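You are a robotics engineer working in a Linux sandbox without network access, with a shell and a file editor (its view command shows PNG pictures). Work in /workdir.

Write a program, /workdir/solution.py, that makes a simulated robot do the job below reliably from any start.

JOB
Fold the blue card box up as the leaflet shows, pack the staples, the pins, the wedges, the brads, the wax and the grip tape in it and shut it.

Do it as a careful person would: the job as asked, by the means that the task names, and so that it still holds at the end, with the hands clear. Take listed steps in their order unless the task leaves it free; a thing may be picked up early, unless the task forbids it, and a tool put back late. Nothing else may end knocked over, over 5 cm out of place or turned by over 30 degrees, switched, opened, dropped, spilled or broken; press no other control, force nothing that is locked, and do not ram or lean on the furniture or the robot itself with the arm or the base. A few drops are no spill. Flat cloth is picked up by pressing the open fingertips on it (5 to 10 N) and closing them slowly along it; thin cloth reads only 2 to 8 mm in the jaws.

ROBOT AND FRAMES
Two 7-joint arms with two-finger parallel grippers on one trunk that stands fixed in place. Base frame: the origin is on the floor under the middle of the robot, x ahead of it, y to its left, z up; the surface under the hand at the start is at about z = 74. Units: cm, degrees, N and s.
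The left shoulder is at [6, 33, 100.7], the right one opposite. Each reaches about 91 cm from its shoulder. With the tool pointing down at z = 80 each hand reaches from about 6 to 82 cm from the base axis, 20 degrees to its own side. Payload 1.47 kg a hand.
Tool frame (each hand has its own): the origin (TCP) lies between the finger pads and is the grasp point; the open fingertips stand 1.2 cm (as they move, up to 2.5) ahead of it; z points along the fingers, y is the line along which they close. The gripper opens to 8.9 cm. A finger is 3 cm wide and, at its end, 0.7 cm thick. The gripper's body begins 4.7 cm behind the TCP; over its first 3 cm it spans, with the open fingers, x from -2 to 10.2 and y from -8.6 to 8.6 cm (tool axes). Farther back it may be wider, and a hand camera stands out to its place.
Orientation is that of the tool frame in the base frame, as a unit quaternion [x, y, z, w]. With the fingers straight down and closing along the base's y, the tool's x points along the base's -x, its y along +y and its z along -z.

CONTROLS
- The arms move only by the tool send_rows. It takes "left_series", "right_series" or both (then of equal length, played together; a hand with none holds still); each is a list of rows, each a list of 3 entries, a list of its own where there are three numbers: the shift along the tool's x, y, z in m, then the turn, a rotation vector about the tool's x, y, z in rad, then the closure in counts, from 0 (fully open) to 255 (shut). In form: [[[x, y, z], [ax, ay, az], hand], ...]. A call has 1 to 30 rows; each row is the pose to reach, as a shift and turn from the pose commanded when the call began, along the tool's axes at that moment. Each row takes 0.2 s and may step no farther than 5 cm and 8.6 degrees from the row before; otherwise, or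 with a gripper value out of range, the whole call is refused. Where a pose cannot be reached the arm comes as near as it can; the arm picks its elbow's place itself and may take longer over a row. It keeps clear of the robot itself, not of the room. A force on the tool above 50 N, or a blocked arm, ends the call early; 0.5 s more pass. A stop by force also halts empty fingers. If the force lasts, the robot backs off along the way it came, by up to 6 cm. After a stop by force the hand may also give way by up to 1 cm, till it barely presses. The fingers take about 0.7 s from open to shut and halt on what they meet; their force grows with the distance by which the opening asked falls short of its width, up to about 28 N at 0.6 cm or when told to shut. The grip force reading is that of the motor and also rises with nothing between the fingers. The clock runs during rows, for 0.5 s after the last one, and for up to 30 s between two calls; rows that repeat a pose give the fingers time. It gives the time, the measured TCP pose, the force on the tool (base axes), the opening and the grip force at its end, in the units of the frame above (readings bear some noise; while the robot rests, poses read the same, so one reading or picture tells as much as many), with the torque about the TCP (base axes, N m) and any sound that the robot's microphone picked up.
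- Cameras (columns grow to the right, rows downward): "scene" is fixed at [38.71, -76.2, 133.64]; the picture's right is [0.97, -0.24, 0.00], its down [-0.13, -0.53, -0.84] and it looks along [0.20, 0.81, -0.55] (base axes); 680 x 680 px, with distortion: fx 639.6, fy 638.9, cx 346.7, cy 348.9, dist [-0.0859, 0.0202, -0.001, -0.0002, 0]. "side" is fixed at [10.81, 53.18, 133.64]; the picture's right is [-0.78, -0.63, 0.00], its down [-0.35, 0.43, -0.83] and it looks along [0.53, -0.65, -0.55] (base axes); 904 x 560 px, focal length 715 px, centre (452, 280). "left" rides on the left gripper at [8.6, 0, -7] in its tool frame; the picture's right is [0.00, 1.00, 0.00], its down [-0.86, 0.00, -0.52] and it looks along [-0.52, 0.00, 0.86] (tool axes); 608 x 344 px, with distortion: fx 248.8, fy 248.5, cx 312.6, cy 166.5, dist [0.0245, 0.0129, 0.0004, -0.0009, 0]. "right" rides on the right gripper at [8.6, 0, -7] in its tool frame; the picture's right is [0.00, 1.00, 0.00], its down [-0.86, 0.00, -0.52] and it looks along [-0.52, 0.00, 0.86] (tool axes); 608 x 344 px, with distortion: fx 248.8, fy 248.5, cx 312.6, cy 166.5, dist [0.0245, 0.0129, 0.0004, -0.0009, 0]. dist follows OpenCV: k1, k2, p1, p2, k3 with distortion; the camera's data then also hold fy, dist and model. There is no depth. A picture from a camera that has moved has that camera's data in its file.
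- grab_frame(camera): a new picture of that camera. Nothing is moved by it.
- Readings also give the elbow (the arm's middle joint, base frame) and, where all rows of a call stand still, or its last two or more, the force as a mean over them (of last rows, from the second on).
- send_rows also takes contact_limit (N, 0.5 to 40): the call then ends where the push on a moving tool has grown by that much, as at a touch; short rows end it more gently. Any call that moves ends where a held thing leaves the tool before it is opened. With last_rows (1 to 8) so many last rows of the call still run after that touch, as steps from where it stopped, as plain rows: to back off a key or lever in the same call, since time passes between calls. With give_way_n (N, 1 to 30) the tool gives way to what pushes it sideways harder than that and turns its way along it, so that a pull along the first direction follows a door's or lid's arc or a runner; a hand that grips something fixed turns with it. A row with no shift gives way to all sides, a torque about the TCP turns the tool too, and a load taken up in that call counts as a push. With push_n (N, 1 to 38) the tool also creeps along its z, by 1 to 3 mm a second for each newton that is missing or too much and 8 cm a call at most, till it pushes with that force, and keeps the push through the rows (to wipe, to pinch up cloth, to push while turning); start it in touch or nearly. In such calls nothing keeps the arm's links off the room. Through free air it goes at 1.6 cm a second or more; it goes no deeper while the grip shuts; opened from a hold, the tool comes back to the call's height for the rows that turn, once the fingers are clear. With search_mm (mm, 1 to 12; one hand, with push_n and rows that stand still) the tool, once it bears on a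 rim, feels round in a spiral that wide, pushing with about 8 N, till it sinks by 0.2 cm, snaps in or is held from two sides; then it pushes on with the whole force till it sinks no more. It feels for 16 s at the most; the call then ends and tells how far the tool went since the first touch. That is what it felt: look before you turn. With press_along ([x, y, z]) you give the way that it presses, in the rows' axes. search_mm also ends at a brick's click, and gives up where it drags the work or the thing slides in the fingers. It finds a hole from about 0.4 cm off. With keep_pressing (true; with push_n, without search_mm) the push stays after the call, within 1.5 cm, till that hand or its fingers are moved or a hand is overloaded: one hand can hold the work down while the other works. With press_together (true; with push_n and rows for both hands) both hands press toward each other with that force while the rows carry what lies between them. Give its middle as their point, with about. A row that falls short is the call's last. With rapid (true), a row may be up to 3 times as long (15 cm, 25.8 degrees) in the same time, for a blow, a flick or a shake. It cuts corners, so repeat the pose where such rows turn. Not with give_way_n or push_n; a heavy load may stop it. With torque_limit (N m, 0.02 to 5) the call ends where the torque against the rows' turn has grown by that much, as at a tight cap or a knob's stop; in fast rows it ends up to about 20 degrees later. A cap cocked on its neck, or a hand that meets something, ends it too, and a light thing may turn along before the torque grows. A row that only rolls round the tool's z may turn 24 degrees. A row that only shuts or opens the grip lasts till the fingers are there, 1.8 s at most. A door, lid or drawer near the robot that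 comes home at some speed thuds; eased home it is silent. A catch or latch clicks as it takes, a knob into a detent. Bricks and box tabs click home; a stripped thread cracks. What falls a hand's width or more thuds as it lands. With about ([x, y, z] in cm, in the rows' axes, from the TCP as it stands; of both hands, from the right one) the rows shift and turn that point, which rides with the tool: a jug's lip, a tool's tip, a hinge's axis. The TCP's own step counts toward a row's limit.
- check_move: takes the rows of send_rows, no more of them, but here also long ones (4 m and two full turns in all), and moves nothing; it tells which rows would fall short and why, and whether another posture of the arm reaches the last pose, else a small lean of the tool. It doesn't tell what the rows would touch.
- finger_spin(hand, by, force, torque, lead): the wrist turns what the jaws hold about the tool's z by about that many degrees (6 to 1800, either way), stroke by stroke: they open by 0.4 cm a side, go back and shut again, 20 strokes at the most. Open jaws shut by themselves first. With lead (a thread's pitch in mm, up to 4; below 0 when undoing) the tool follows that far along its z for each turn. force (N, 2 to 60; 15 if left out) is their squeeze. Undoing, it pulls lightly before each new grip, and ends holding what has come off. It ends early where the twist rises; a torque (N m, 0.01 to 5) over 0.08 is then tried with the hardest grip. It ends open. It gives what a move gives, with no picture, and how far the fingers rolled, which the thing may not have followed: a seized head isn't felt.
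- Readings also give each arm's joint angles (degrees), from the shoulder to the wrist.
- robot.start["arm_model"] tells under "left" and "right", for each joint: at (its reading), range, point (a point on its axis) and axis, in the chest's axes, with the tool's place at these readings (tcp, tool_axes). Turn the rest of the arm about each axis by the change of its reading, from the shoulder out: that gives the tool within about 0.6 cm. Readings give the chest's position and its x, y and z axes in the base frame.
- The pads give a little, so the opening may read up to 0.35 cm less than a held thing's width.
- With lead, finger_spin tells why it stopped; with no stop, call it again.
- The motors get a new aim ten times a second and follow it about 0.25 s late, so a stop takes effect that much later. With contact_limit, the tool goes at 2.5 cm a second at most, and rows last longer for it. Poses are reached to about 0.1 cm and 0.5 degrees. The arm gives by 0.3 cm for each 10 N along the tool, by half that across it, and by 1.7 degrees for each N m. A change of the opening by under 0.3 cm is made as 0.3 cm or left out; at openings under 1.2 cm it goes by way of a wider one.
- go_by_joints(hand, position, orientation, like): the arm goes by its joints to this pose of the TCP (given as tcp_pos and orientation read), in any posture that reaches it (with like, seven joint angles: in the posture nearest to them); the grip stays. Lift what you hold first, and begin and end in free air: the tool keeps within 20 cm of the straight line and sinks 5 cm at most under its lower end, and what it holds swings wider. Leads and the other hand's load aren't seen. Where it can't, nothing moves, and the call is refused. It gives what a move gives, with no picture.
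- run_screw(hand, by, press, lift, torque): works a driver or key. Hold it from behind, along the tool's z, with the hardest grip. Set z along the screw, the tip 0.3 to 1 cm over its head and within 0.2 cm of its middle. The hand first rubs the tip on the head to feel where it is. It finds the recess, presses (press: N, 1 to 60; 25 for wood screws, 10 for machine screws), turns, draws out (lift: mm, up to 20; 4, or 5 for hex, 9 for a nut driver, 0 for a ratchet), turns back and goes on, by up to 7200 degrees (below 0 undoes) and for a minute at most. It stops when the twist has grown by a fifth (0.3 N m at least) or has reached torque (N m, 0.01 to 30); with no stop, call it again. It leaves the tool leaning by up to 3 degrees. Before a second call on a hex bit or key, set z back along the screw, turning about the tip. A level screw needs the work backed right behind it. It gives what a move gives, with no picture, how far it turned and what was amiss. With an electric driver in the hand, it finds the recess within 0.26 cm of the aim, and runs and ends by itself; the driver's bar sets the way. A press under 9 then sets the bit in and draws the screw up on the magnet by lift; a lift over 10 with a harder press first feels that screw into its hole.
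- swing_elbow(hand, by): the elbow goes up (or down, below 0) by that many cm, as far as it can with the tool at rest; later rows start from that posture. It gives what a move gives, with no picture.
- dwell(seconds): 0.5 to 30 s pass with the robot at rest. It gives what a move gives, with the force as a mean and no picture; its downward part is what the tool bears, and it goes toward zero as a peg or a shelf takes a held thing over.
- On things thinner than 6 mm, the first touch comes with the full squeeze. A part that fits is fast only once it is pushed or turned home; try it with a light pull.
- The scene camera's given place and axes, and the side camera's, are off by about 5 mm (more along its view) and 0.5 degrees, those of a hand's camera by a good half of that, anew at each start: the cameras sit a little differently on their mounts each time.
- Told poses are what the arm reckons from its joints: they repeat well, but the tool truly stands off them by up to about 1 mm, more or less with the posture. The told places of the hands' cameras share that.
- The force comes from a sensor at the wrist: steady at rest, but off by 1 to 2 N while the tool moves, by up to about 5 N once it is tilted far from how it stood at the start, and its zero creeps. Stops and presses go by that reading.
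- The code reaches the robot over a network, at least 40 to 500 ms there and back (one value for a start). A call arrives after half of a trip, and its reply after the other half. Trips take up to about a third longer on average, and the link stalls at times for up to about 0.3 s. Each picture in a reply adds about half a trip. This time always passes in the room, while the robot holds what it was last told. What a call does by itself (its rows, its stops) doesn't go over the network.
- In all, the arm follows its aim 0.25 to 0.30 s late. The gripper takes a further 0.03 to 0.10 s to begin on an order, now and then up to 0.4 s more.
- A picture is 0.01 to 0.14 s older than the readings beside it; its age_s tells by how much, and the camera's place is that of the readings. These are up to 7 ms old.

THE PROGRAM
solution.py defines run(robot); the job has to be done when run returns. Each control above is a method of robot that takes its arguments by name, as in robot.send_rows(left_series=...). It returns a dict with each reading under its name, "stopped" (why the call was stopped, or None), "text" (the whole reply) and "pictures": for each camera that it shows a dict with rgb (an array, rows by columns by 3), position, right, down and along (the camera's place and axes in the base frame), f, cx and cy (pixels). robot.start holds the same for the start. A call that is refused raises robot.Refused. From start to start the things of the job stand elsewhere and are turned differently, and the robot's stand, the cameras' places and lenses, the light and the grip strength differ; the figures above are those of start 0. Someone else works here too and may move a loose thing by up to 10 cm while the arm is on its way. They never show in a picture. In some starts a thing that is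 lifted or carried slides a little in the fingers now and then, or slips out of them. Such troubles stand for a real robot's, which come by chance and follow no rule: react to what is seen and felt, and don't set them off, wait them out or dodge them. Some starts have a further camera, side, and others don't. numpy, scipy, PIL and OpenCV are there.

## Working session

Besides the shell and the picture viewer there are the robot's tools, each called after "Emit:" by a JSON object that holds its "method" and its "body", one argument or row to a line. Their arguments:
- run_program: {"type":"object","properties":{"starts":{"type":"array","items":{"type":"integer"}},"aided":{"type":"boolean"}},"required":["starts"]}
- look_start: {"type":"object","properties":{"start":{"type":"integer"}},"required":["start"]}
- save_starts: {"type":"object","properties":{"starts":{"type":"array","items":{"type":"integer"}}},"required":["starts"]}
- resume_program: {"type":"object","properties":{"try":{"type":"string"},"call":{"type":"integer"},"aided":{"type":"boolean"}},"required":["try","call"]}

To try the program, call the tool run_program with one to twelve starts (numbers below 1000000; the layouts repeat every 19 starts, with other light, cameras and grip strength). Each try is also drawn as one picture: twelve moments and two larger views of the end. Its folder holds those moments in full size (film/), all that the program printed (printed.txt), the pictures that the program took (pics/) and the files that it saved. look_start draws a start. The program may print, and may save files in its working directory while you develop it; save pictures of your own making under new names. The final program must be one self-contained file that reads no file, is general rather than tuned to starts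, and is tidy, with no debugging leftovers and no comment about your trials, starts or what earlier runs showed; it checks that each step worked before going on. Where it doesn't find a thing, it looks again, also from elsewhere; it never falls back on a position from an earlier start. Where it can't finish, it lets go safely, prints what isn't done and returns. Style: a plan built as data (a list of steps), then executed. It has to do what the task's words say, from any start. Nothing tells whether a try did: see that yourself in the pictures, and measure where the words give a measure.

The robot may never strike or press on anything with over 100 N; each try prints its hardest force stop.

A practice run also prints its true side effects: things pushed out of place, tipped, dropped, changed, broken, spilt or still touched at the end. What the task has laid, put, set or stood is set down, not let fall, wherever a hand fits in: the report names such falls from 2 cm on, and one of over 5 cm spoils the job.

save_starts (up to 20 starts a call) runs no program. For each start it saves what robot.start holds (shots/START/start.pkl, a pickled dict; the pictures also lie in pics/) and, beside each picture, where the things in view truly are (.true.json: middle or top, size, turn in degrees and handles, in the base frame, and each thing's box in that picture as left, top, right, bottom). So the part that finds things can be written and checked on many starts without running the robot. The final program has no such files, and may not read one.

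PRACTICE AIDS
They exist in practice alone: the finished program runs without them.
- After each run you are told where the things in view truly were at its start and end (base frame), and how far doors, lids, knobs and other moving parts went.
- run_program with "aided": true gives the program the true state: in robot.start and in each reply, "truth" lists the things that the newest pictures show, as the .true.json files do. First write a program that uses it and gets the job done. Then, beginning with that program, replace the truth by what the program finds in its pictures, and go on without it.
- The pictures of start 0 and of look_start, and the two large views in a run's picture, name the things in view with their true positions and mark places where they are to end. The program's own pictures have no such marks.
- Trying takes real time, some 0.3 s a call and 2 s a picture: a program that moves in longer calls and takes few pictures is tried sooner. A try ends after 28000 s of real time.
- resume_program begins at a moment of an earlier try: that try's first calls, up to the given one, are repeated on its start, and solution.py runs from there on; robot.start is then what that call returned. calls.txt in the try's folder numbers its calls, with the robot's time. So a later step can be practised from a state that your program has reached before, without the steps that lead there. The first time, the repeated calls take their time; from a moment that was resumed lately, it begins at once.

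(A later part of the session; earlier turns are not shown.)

```bash
cd /workdir; cat src/g_pack.py
```

```text
# ---------------------------------------------------------------------------- packing and shutting

# Balls that fill the hand: their middles in the tool's frame and their radii.
HAND_BALLS = np.array([(0, 3.6, 0, 1.7), (0, -3.6, 0, 1.7), (0, 5.6, -3.7, 2), (0, -5.6, -3.7, 2),
                       (0, 0, -8, 5.3), (8.5, 0, -8, 2.8), (-4, 0, -10, 2.8)])
SEARCH = ((-2, 17, 22), (12, 20, 27), (-12, 14, 24), (4, 27, 26))


def in_tray(points):
    return np.all(np.abs(np.asarray(points)[..., :2]) < (6.2, 8.45), -1)


def crowding(job, name, key):
    """How much of the ground under the open fingers at this key is taken up, as far as that is known."""
    under = key.at + np.array([(x, finger * (key.width / 2 + y), -0.4) for finger in (1, -1)
                               for x in (-1.6, -0.8, 0, 0.8, 1.6) for y in (0.2, 0.7, 1.2)]) @ key.turn.T
    taken = np.zeros(len(under), bool)
    if in_tray(key.at):
        taken |= ~in_tray(under)
        for other, place in job.packed.items():
            taken |= np.all(np.abs(under[:, :2] - place) < (2.3, THINGS[other].width / 2), 1)
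    elif name in job.surroundings:
        view, mask = job.surroundings[name]
        taken |= sample(mask, view.project(job.arms.origin + under @ job.arms.axes.T)) > 0.5
    return taken.mean() + 0.2 * sum(abs(key.turn[:, 1] @ old.turn[:, 1]) > 0.8 and key.width >= old.width
                                    for old in job.blocked[name])


def plan_grasp(job, name, place, present=None):
    """The hand and key that take a thing with most room round them, or else the `present` ones."""
    arms, thing, at = job.arms, THINGS[name], job.arms.local(place.at)
    card = np.vstack([RIMS[panel] @ turn.T + shift for panel, (turn, shift) in panel_frames(job.card.state).items()])
    others = [arms.local(found[0].at) for other, found in job.things.items() if found and other not in (name, *job.packed)]
    yaw = place.yaw - job.card.state['yaw']

    def cost(side, key):
        origin, turn, _ = arms.tool(key)
        balls = origin + HAND_BALLS[:, :3] @ turn.T
        room = min((np.linalg.norm(balls[:, None] - card, axis=2) - HAND_BALLS[:, 3:]).min(),
                   *(np.linalg.norm(arms.local(balls[:2]) - other, axis=1).min() - 3.5 for other in others), 1.5)
        roll = abs(arms.wrist_roll(side, key))
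        awkward = (0.5 * max(0, balls[5, 0] - 66) + 0.005 * roll + 2 * max(0, roll - 158)
                   + 20 * max(0, 1.5 - arms.spare_reach(side, key)) + 10 * max(0, -side * at[1]))
        kept = bool(present) and side == present[0] and np.trace(key.turn.T @ present[1].turn) > 2.95
        return awkward - 4 * room + 25 * crowding(job, name, key) - 0.8 * key.width - 1.5 * kept

    if thing.patch == 'white':
        turns = [(yaw + half + off, 0.5 * abs(off)) for half in (0, 180) for off in (0, -8, 8, -16, 16)]
    else:
        turns = [(angle, 0) for angle in range(0, 360, 15)]
    choices = [(side, Key([*at[:2], 0.9 + 0.3 * in_tray(at)], rot(Z, angle) @ FAR, thing.width + play), askew)
               for side in NAME for angle, askew in turns for play in (2.4, 1.2, 0.6)]
    return min(choices, key=lambda choice: cost(*choice[:2]) + choice[2])[:2]


def lane(key, side, start, end):
    """The keys by which a hand gets from over a thing to beside the tray, clear of the lid, at these heights."""
    u, v, _ = key.at
    if in_tray(key.at):
        return [raised(key, max(start, 7.2)), raised(key, max(end, 7.2))]
    if u < -12:
        return [raised(key, start), key._replace(at=[max(u, -16), np.clip(v, -17, 17), end])]
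    side = math.copysign(1, v) if abs(v) > 8 else side
    inward = np.max(HAND_BALLS[:, 3] - side * HAND_BALLS[:, :3] @ key.turn[1])
    out = side * max(abs(v), 10.5 + inward if u > 4 else 0)
    return [key._replace(at=at) for at in ([u, v, start], [u, out, start], [min(u, 2), out, start], [min(u, 2), 17 * side, end])]


def hover_over(job, name, place):
    """Follows a sighting up from close by.  Returns the hand and its grasp, or None if nothing is there."""
    arms = job.arms
    s, key = plan_grasp(job, name, place)
    arms.travel({-s: watching(-s, 21)})
    way = lane(key, s, 10, 16)[::-1]
    arms.unwind(s, way[0])
    arms.travel({s: way})
    low = 5.6 if in_tray(key.at) else 4
    for w in (9, low, low, low):
        if arms.move({s: raised(key, w)}, step=2, rest=3, contact_limit=8):
            raise Failed(f'something is in the way to the {name}')
        view = job.view(NAME[s])
        near = [found for found in sightings(view, 0.3 * in_tray(key.at))[name] if found.doubt < 1.1 and np.linalg.norm(found.at - place.at) < 12]
        if not near:
            break
        place = min(near, key=lambda found: found.doubt)
        job.things[name] = [place]
        if w == 9:
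            job.surroundings[name] = view, clutter(view)
        hand, better = plan_grasp(job, name, place, (s, key))
        shift = np.linalg.norm(np.subtract(better.at, key.at))
        if hand != s or shift > 3 or np.trace(better.turn.T @ key.turn) < 2.5:
            break
        key = better
        if w == low and shift < 0.7:
            return s, key
    arms.travel({s: lane(arms.key(s), s, 10, 16)})
    return None


def find(job, name):
    """Hovers over a thing, looking for it from several places if it is not where it was seen."""
    for post in (None, *SEARCH):
        if post:
            u, v, w = post
            job.arms.travel({side: watching(side, 18) for side in NAME})
            job.arms.travel({side: Key([u, v * side, w], lean(FAR, du=-31)) for side in NAME}, rest=2)
            job.note_things([job.view(camera) for camera in NAME.values()])
        for _ in range(2):
            places = job.things[name]
            worth_a_look = places and (places[0].doubt < 1.15 or post == SEARCH[-1])
            grasp = worth_a_look and hover_over(job, name, places.pop(0))
            if grasp:
                return grasp
    raise Failed(f'the {name} cannot be found')


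def pick_up(job, name, s, key):
    """Takes a thing by its sides and carries it, low over the table, to the tray's rim."""
    arms, thing = job.arms, THINGS[name]
    arms.move({s: raised(key, arms.key(s).at[2])}, rest=1)
    if arms.move({s: key}, step=0.5, rest=1, contact_limit=5):
        job.blocked[name].append(key)
        raise Failed(f'the fingers do not get round the {name}')
    if abs(arms.grip(s, thing.width - 0.7) - thing.width) > 0.3:
        arms.grip(s, key.width)
        job.blocked[name].append(key)
        raise Failed(f'the {name} is not in the fingers')
    arms.load, key = {s: thing.width}, key._replace(width=thing.width - 0.7)
    way = lane(key, s, 4.2, 4.2)
    way.append(raised(way[-1], 7.2))
    job.way_back = [way[0], key]
    arms.move({s: way}, step=2.5)
    job.way_back = [*reversed(way), key]


def free_slot(job, name):
    """The place on the box's floor nearest to a thing's slot that keeps clear of what is packed."""
    def cost(place):
        overlap = sum(max(0, min((5.4, 4.4) - np.abs(place - other))) for other in job.packed.values())
        return 8 * overlap + np.linalg.norm(place - THINGS[name].slot)

    return min((np.array([u, v]) for u in np.arange(-3.2, 3.3, 0.2) for v in (-5.1, 0, 5.1)), key=cost)


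def set_down(job, name, s):
    """Lowers a carried thing on the box's floor, and returns where it is then seen to lie."""
    arms, thing, slot = job.arms, THINGS[name], free_slot(job, name)
    over = Key([*slot, 7.2], FAR, arms.key(s).width)
    arms.move({s: [arms.key(s)._replace(turn=FAR), over]}, step=2.5, rest=3)
    # The thing may have slid along between the fingers.
    view = job.glance()[0 if s == LEFT else 1]
    offsets = [arms.local(found.at) - over.at for found in sightings(view, 6.3)[name]]
    slid = np.clip(min((offset[0] for offset in offsets if abs(offset[1]) < 1), key=abs, default=0), -1.2, 1.2)
    for shift in (0, -0.8, 0.8, 0):
        down = over._replace(at=[slot[0] + shift - slid, slot[1], 3.6])
        arms.move({s: [raised(arms.key(s), 7.2), raised(down, 7.2), down]}, step=1.5, rest=2, contact_limit=5)
        arms.move({s: raised(down, 0.6)}, step=0.3, rest=1, contact_limit=3)
        if arms.tip(s)[2] < 1.65:
            break
    if arms.tip(s)[2] > 3.3:  # Up to this height the lid shuts even over a thing that lies on another.
        raise Failed(f'the {name} does not get down into the box')
    arms.load, slot = {}, slot + (shift, 0)
    arms.grip(s, thing.width + 0.5)
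    arms.move({s: raised(arms.key(s), 4.5)}, step=1.5)
    arms.move({s: raised(arms.key(s), 9)._replace(width=7)}, step=2, rest=3)
    view = job.view(NAME[s])
    arms.travel({s: raised(arms.key(s), 14)})
    for found in sorted(sightings(view, 0.3)[name], key=lambda found: found.doubt):
        if np.linalg.norm(arms.local(found.at)[:2] - slot) < 2:
            return arms.local(found.at)[:2]
    top = np.pad(slot + thing.ring, ((0, 0), (0, 1)), constant_values=HEIGHT + 0.3)
    if sample(view.evidence, view.project(arms.origin + top @ arms.axes.T)).mean() > 0.7:
        job.things[name] = []
        raise Failed(f'the {name} is not seen in its place')
    return slot


def pack(job, name):
    s, key = find(job, name)
    if in_tray(key.at) and len(job.blocked[name]) > 1:
        # It has dropped into the box, where the fingers find no room to take it again.
        job.packed[name] = np.array(key.at[:2])
        job.lift_off(s)
    else:
        pick_up(job, name, s, key)
        job.packed[name] = set_down(job, name, s)


def on_lid(angle, up, behind):
    """A point behind the lid while that leans forward by `angle` from the upright back wall."""
    c, s = cos_sin(angle)
    return 6.9 - up * s + behind * c, 4.95 + up * c + behind * s


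def shut_lid(job):
    """One hand brings the lid over; the other backs the front wall, then guides the tuck in behind it."""
    arms, state = job.arms, job.card.state
    rest = min(state['back wall'], 80)

    def lifter(s, angle, back=0.0, v=4):
        share = (90 - angle) / (90 - rest)
        at = behind_lid(angle, 12.75, v * s, 0) + [0.15 + back + 0.3 * share, 0, -1.2]
        return Key(at, lean(FAR, du=-10 * share, dv=35 * s), 0, 0, -1.5)

    s = max(NAME, key=lambda side: arms.spare_reach(side, lifter(side, rest, 2)))

    def pusher(angle, up, force=2, slant=0):
        share = max(0, 1 - angle / 35)
        u, w = on_lid(angle, up, 0.15 - force / 20)
        return Key([u, 4 * s * share, w], lean(FAR, du=slant, dv=35 * s * share), 0, 0, -1.5)

    def fence(u, w, slant=8):
        return Key([u, 0, w], lean(NEAR, du=-slant), 5, 0, -1.5)

    arms.unwind(s, lifter(s, rest)._replace(at=[8, 15 * s, 17]))
    arms.unwind(-s, fence(-11, 14, 30))
    arms.travel({s: lifter(s, rest, 2, 15), -s: fence(-9.5, 4, 30)}, rest=2)
    job.glance()
    arms.move({s: lifter(s, rest, 2)}, step=1.5)
    arms.move({-s: fence(-7.1, 4, 30)}, step=0.5)
    arms.move({s: [lifter(s, angle) for angle in np.linspace(rest, 90, 11)]}, rest=1)
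    arms.move({s: [pusher(angle, 11.4 - angle / 35) for angle in range(0, 36, 5)]}, rest=1)
    arms.move({s: [pusher(42, 8, 2.5), pusher(48, 5.5, 4, 10), pusher(55, 5, 4, 10), pusher(60, 5, 4, 10)]}, step=0.5, rest=1)
    arms.move({-s: [fence(-10, 4, 30), fence(-10, 7.5)]})
    arms.move({-s: [fence(-7.5, 7.3), fence(-6.5, 6.5), fence(-5.6, 6.1)]}, step=0.3, rest=1)
    arms.move({s: [pusher(angle, 5, 7, 10) for angle in (62, 64, 66, 68)],
               -s: [fence(-5.6, w) for w in (5.95, 5.8, 5.65, 5.5)]}, rest=2)
    arms.move({s: [pusher(angle, 5, 8, 10) for angle in (71, 74, 77)]}, step=0.2, rest=3)
    arms.move({-s: [fence(-7, 5.7), fence(-11, 6.5)]}, step=0.5)
    arms.move({s: [pusher(angle, 5, 6, 90 - angle) for angle in (80, 84, 88, 90)]}, step=0.2, rest=2)
    arms.travel({-s: [fence(-12, 12), watching(-s, 19, -6)]})
    arms.move({s: [Key([3, 0, 7], FAR), Key([-4, 0, 7], FAR), Key([-4, 0, 5.9], FAR)]}, rest=3)
    arms.move({s: Key([-4, 0, 5.0], FAR)}, step=0.3)
    job.robot.dwell(seconds=10)
    job.lift_off(s)


# ---------------------------------------------------------------------------- the plan

# `folds` gives for creases the angle at which the step should leave them, and the least and most that will do.
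# `locks` names the creases that stay square from then on.
Step = namedtuple('Step', 'title action details folds locks', defaults=((), {}, ()))
WING = (91, 78, 121)  # A wing can be measured this well only while the lid leans back.
SHUT = {'back wall': (88, 83, 96), 'lid': (90, 84, 99), 'tuck': (90, 70, 121)}
TRIES = 5

PLAN = [
    Step('find the blank', find_blank),
    *(Step(f'fold the {NAME[s]} side up', fold_side, (s,), {f'{NAME[s]} side': (84, 75, 100)}) for s in NAME),
    *(Step(f'fold the {NAME[s]} front ear in', fold_ear, (s, -1), {f'{NAME[s]} front ear': (88, 79, 121)}) for s in NAME),
    Step('fold the front wall up', fold_front_wall, (), {'front wall': (42, 33, 70), 'wall top': (10, -20, 90), 'inner wall': (15, -20, 121)}),
    Step('fold the inner wall in', fold_inner_wall, (), {'front wall': (90, 78, 102), 'wall top': (90, 0, 180), 'inner wall': (90, 0, 180)},
         ('left side', 'right side', 'left front ear', 'right front ear', 'front wall', 'wall top', 'inner wall')),
    Step('press the tabs home', seat_tabs),
    *(Step(f'fold the {NAME[s]} back ear in', fold_ear, (s, 1), {f'{NAME[s]} back ear': (90, 80, 121)}) for s in NAME),
    Step('fold the back wall up', fold_back_wall, (), {'back wall': (82, 70, 100), 'lid': (8, -10, 25)}),
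    *(Step(f'fold the {NAME[s]} wing in', fold_wing, (s,), {f'{NAME[s]} wing': (91, 25, 180)}) for s in NAME),
    Step('fold the tuck in', fold_tuck, (), {'back wall': (46, 25, 75), 'lid': (0, -15, 25), 'tuck': (54, 46, 100),
                                             'left wing': WING, 'right wing': WING}),
    Step('turn the box back', turn_back),
    Step('press the tabs home again', seat_tabs),
    *(Step(f'pack the {name}', pack, (name,)) for name in THINGS),
    Step('shut the lid', shut_lid, (), SHUT),
    Step('press the tabs home a last time', seat_tabs, (), SHUT),
]


def likely_angles(folds):
    return {crease: likely for crease, (likely, _, _) in folds.items()}


def perform(job, step):
    """Does a step and checks it by looking."""
    step.action(job, *step.details)
    job.look(likely_angles(step.folds))
    job.check(step.folds)


def recover(job, step):
    """Frees the hands and looks at the box anew.  Tells whether the step's folds are made after all."""
    job.let_go()
    if step.action is find_blank:
        return False
    try:
        job.note_things(job.look(likely_angles(step.folds)))
        job.check({crease: WING if 'wing' in crease else angles for crease, angles in step.folds.items()})
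    except (Failed, job.robot.Refused):
        return False
    return bool(step.folds) and step.folds is not SHUT


def succeeds(job, step):
    for _ in range(TRIES):
        try:
            perform(job, step)
            return True
        except (Failed, job.robot.Refused) as trouble:
            print(f'Trouble in "{step.title}": {trouble}')
        if recover(job, step):
            return True
    return False


def run(robot):
    job = Job(robot)
    for number, step in enumerate(PLAN):
        if not succeeds(job, step):
            print('Not done:', '; '.join(step.title for step in PLAN[number:]))
            return
        job.card.lock(step.locks)
    print('The box is folded, packed and shut.')
```

```bash
cd /workdir; cat src/a_base.py src/b_rig.py
```

```text
"""Fold the blue card box as its leaflet shows, pack six things in it and shut it.

Lengths are in cm, angles in degrees, forces in N.  Most places are given in the box's frame:
the origin is on the table under the middle of its floor, u points to the lid, v to the left
and w up.  A side is 1 (left) or -1 (right), for the hands as for the flaps.
"""
import math
import re
from collections import namedtuple

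import cv2
import numpy as np
from scipy.ndimage import map_coordinates
from scipy.spatial.transform import Rotation

TABLE = 74.0
LEFT, RIGHT = 1, -1
NAME = {LEFT: 'left', RIGHT: 'right'}
X, Y, Z = np.eye(3)


class Failed(Exception):
    """A step did not go as it should."""


# ---------------------------------------------------------------------------- geometry

def unit(vector):
    return vector / np.linalg.norm(vector, axis=-1, keepdims=True)


def cos_sin(angle):
    return math.cos(math.radians(angle)), math.sin(math.radians(angle))


def rot(axis, angle):
    c, s = cos_sin(angle)
    x, y, z = axis
    return c * np.eye(3) + s * np.array([[0, -z, y], [z, 0, -x], [-y, x, 0]]) + (1 - c) * np.outer(axis, axis)


def rotvec(matrix):
    return Rotation.from_matrix(matrix).as_rotvec()


def from_rotvec(vector):
    return Rotation.from_rotvec(vector).as_matrix()


def lean(turn, du=0, dv=0):
    """The tool orientation `turn` with the wrist leant toward +u and +v by these angles."""
    return rot(Y, du) @ rot(X, -dv) @ turn


# The tool pointing down, named after where its camera stands.
NEAR = np.diag([-1.0, 1.0, -1.0])
FAR = rot(Z, 180) @ NEAR
OUT = {side: rot(Z, -90 * side) @ NEAR for side in NAME}


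def swing_and_yaw(turn):
    """Splits a tool orientation into a lean (rotation vector) and a yaw from NEAR."""
    axis = np.cross(-Z, turn[:, 2])
    size = np.linalg.norm(axis)
    swing = axis * math.atan2(size, -turn[2, 2]) / max(size, 1e-9)
    upright = from_rotvec(swing).T @ turn @ NEAR
    return swing, math.degrees(math.atan2(upright[1, 0], upright[0, 0]))


# ---------------------------------------------------------------------------- the arms

# A pose to pass through.  `at` is a point of the fingertips: on the gripping face of `finger`
# (+1 or -1 along the tool's y; 0 is between the two), `edge` cm across it along the tool's x.
Key = namedtuple('Key', 'at turn width finger edge', defaults=(0.0, 0, 0.0))

WIDTHS = (0, 0.6, 1.2, 1.87, 2.6, 3.69, 4.68, 5.8, 6.81, 7.88, 8.89)
COUNTS = (255, 238, 220, 200, 180, 150, 120, 90, 60, 30, 0)


def fingertip(width, finger=0, edge=0.0):
    """A fingertip point in the tool's frame; the fingers move forward as they close."""
    return np.array([edge, finger * width / 2, math.sqrt(5.5 ** 2 - (width / 2 - 0.9) ** 2) - 3.0])


class Arms:
    """Moves the two hands along keys given in a frame that lies on the table."""

    def __init__(self, robot):
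        self.robot = robot
        self.reply, self.sounds = robot.start, ''
        self.load = {}  # The width of the thing that a hand carries.
        self.origin, self.axes = np.array([45.0, 0.0, TABLE]), np.eye(3)
        self.aim = {side: (*self.pose(side), self.width(side)) for side in NAME}
        self.shoulder = {side: np.array(robot.start['chest position']) + [6, 33 * side, 0] for side in NAME}

    def read(self, side, what):
        return np.array(self.reply[f'{NAME[side]}_{what}'], float)

    def pose(self, side):
        return self.read(side, 'tcp_pos'), Rotation.from_quat(self.read(side, 'orientation')).as_matrix()

    def width(self, side):
        return float(self.read(side, 'gripper_width'))

    def pinching(self, side):
        return self.aim[side][2] < 0.5 and self.width(side) > 0.2

    def force(self, side):
        steady = f'{NAME[side]}_mean force' in self.reply
        return self.read(side, 'mean force' if steady else 'contact_force') @ self.axes

    def local(self, point):
        return (point - self.origin) @ self.axes

    def tip(self, side, finger=0, edge=0.0):
        """Where the fingertips are measured to be."""
        place, turn = self.pose(side)
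        return self.local(place + turn @ fingertip(self.width(side), finger, edge))

    def key(self, side, finger=0, edge=0.0):
        """The key that the hand was last told."""
        place, turn, width = self.aim[side]
        return Key(self.local(place + turn @ fingertip(width, finger, edge)), self.axes.T @ turn, width, finger, edge)

    def tool(self, key):
        turn = self.axes @ key.turn
        return self.origin + self.axes @ key.at - turn @ fingertip(*key[2:]), turn, key.width

    def wrist(self, key):
        place, turn, _ = self.tool(key)
        return place - 24.7 * turn[:, 2]

    def spare_reach(self, side, key):
        """How far the arm is from being stretched at this key."""
        x, y, z = (self.shoulder[side] - self.wrist(key)) @ self.axes @ key.turn
        return 64.9 - math.hypot(math.hypot(x, y) - 7.6, z)

    def spare_room(self, side, key):
        """How far the wrist is from the other arm's shoulder at this key."""
        x, y, _ = self.wrist(key) - self.shoulder[-side]
        return math.hypot(x - 3, y - 6 * side) - 13

    def within_reach(self, side, key):
        """The key, with the wrist leant toward its own shoulder as far as that is needed to reach it."""
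        axis = unit(np.cross(self.local(self.shoulder[side]) - key.at, key.turn[:, 2]))
        for angle in range(36):
            leant = key._replace(turn=rot(axis, angle) @ key.turn)
            if min(self.spare_reach(side, leant), self.spare_room(side, leant)) > 1:
                return leant
        raise Failed(f'the {NAME[side]} arm does not reach far enough')

    def bearing(self, side, key):
        """The direction from the shoulder to the wrist at this key."""
        x, y, _ = self.wrist(key) - self.shoulder[side]
        return math.degrees(math.atan2(y, x))

    def wrist_roll(self, side, key):
        """The last joint's angle at this key, roughly; it ends near 175 either way."""
        return (swing_and_yaw(self.axes @ key.turn)[1] - self.bearing(side, key)) % 360 - 180

    def ease(self, side, key):
        """How far the arm is at this key from being stretched, doubled up or twisted to its end, in cm or so."""
        spare = self.spare_reach(side, key)
        return min(spare, (54 - spare) / 3, (195 - abs(self.wrist_roll(side, key))) / 5)

    def share_out(self, first, second, liked=None):
        """The hand for the key that `first` gives for a side, while the other hand takes that of `second`."""
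        ease = {s: min(self.ease(s, first(s)), self.ease(-s, second(-s))) for s in NAME}
        return liked if liked and ease[liked] > 4 else max(NAME, key=ease.get)

    def leg(self, side, start, end, step, turn):
        """Tool poses from one key to the next; a wide turn goes the way that the wrist can."""
        (swing0, yaw0), (swing1, yaw1) = swing_and_yaw(start.turn), swing_and_yaw(end.turn)
        roll = (yaw1 - yaw0 + 180) % 360 - 180
        if abs(roll) > 20:
            roll += 360 * round((self.wrist_roll(side, end) - self.wrist_roll(side, start) - roll) / 360)

        def between(t):
            return self.tool(end._replace(
                at=start.at + t * (np.array(end.at) - start.at), width=start.width + t * (end.width - start.width),
                turn=from_rotvec(swing0 + t * (swing1 - swing0)) @ rot(Z, yaw0 + t * roll) @ NEAR))

        (place0, turn0, _), (place1, turn1, _) = between(0.45), between(0.55)
        way = max(np.linalg.norm(end.at - start.at), 10 * np.linalg.norm(place1 - place0))
        count = math.ceil(max(1, way / step, 10 * math.degrees(np.linalg.norm(rotvec(turn0.T @ turn1))) / turn))
        return [between((k + 1) / count) for k in range(count)]

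    def move(self, goals, step=1.0, turn=7.5, rest=0, **limits):
        """Takes each hand of `goals` through its keys, `step` cm a row at most, then rests some rows."""
        paths = {}
        for side, keys in goals.items():
            paths[side], (place, turned, width) = [], self.aim[side]
            for key in [keys] if isinstance(keys, Key) else keys:
                at = self.local(place + turned @ fingertip(width, key.finger, key.edge))
                start = Key(at, self.axes.T @ turned, width, *key[3:])
                paths[side] += self.leg(side, start, self.within_reach(side, key), step, turn)
                place, turned, width = paths[side][-1]
        length = max(map(len, paths.values())) + rest
        return self.play({side: path + path[-1:] * (length - len(path)) for side, path in paths.items()}, limits)

    def travel(self, goals, rest=0):
        self.move(goals, step=3.5, rest=rest)

    def play(self, paths, limits):
        """Sends the paths as rows.  Tells whether a touch ended them early."""
        done, length = 0, len(next(iter(paths.values())))
        while done < length:
            series = {}
            for side, path in paths.items():
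                place, turn, _ = self.aim[side]
                series[f'{NAME[side]}_series'] = [
                    [((p - place) @ turn / 100).tolist(), rotvec(turn.T @ r).tolist(), round(np.interp(w, WIDTHS, COUNTS))]
                    for p, r, w in path[done:done + 30]]
            self.reply = self.robot.send_rows(**series, **limits)
            self.sounds += str(self.reply.get('heard', ''))
            stop = self.reply['stopped'] or next((key for key in self.reply if 'out of reach' in key), '')
            if not stop:
                done = min(done + 30, length)
                self.aim.update({side: path[done - 1] for side, path in paths.items()})
                continue
            row = re.search(r'row (\d+)', stop)
            done += int(row.group(1)) - 1 if row else 0
            wanted = dict(self.aim)
            wanted.update({side: path[done] for side, path in paths.items()})
            for side in NAME if 'measured one' in stop else paths:
                self.aim[side] = (*self.pose(side), wanted[side][2])
            if 'left the tool' in stop:
                self.check_load()
                self.move({side: Key(self.local(p + r @ fingertip(w)), self.axes.T @ r, w) for side, (p, r, w) in wanted.items()})
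                done += 1
            elif limits and self.reply['stopped'] and 'measured one' not in stop:
                return True
            else:
                raise Failed(stop)
        self.check_load()
        return False

    def check_load(self):
        if any(self.width(side) < width - 0.35 for side, width in self.load.items()):
            self.load = {}
            raise Failed('it has slipped out of the fingers')

    def shift(self, side, by, **how):
        key = self.key(side)
        return self.move({side: key._replace(at=key.at + by)}, **how)

    def press(self, side, force, reach, way=-Z):
        """Moves a hand that way, `reach` cm at most, until it pushes with `force`.  Tells whether it does."""
        free = self.force(side)
        while True:
            missing = force - (free - self.force(side)) @ way
            if missing < 0.15 * force or reach < 0.02:
                return missing < 0.5 * force
            by = min(reach, max(0.15, missing / 26))
            self.shift(side, by * way, step=0.3, rest=3)
            reach -= by

    def grip(self, side, width, rest=4):
        """Sets the opening with the fingertips kept in place, and returns what it then reads."""
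        self.move({side: self.key(side)._replace(width=width)}, step=0.5, rest=rest)
        return self.width(side)

    def wound(self, side):
        """Whether the upper arm's joints have crept far round against each other."""
        first, _, third, *_ = self.read(side, 'joint angles')
        return abs(first + side * self.bearing(side, self.key(side)) - third) > 110

    def unwind(self, side, key):
        """Goes to a key in free air, if it can by the joints, which brings the elbow up again."""
        place, turn, width = self.tool(self.within_reach(side, key._replace(width=self.aim[side][2])))
        posture = [-side * self.bearing(side, key), 0, 0, 125, 0, 50, side * self.wrist_roll(side, key)]
        while True:
            try:
                self.reply = self.robot.go_by_joints(hand=NAME[side], position=place.tolist(), like=posture,
                                                     orientation=Rotation.from_matrix(turn).as_quat().tolist())
            except self.robot.Refused:
                return self.travel({side: key})
            stop = self.reply['stopped']
            self.aim[side] = (*self.pose(side), width) if stop else (place, turn, width)
            if not stop:
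                return
            if 'left the tool' not in stop:
                raise Failed(stop)
```

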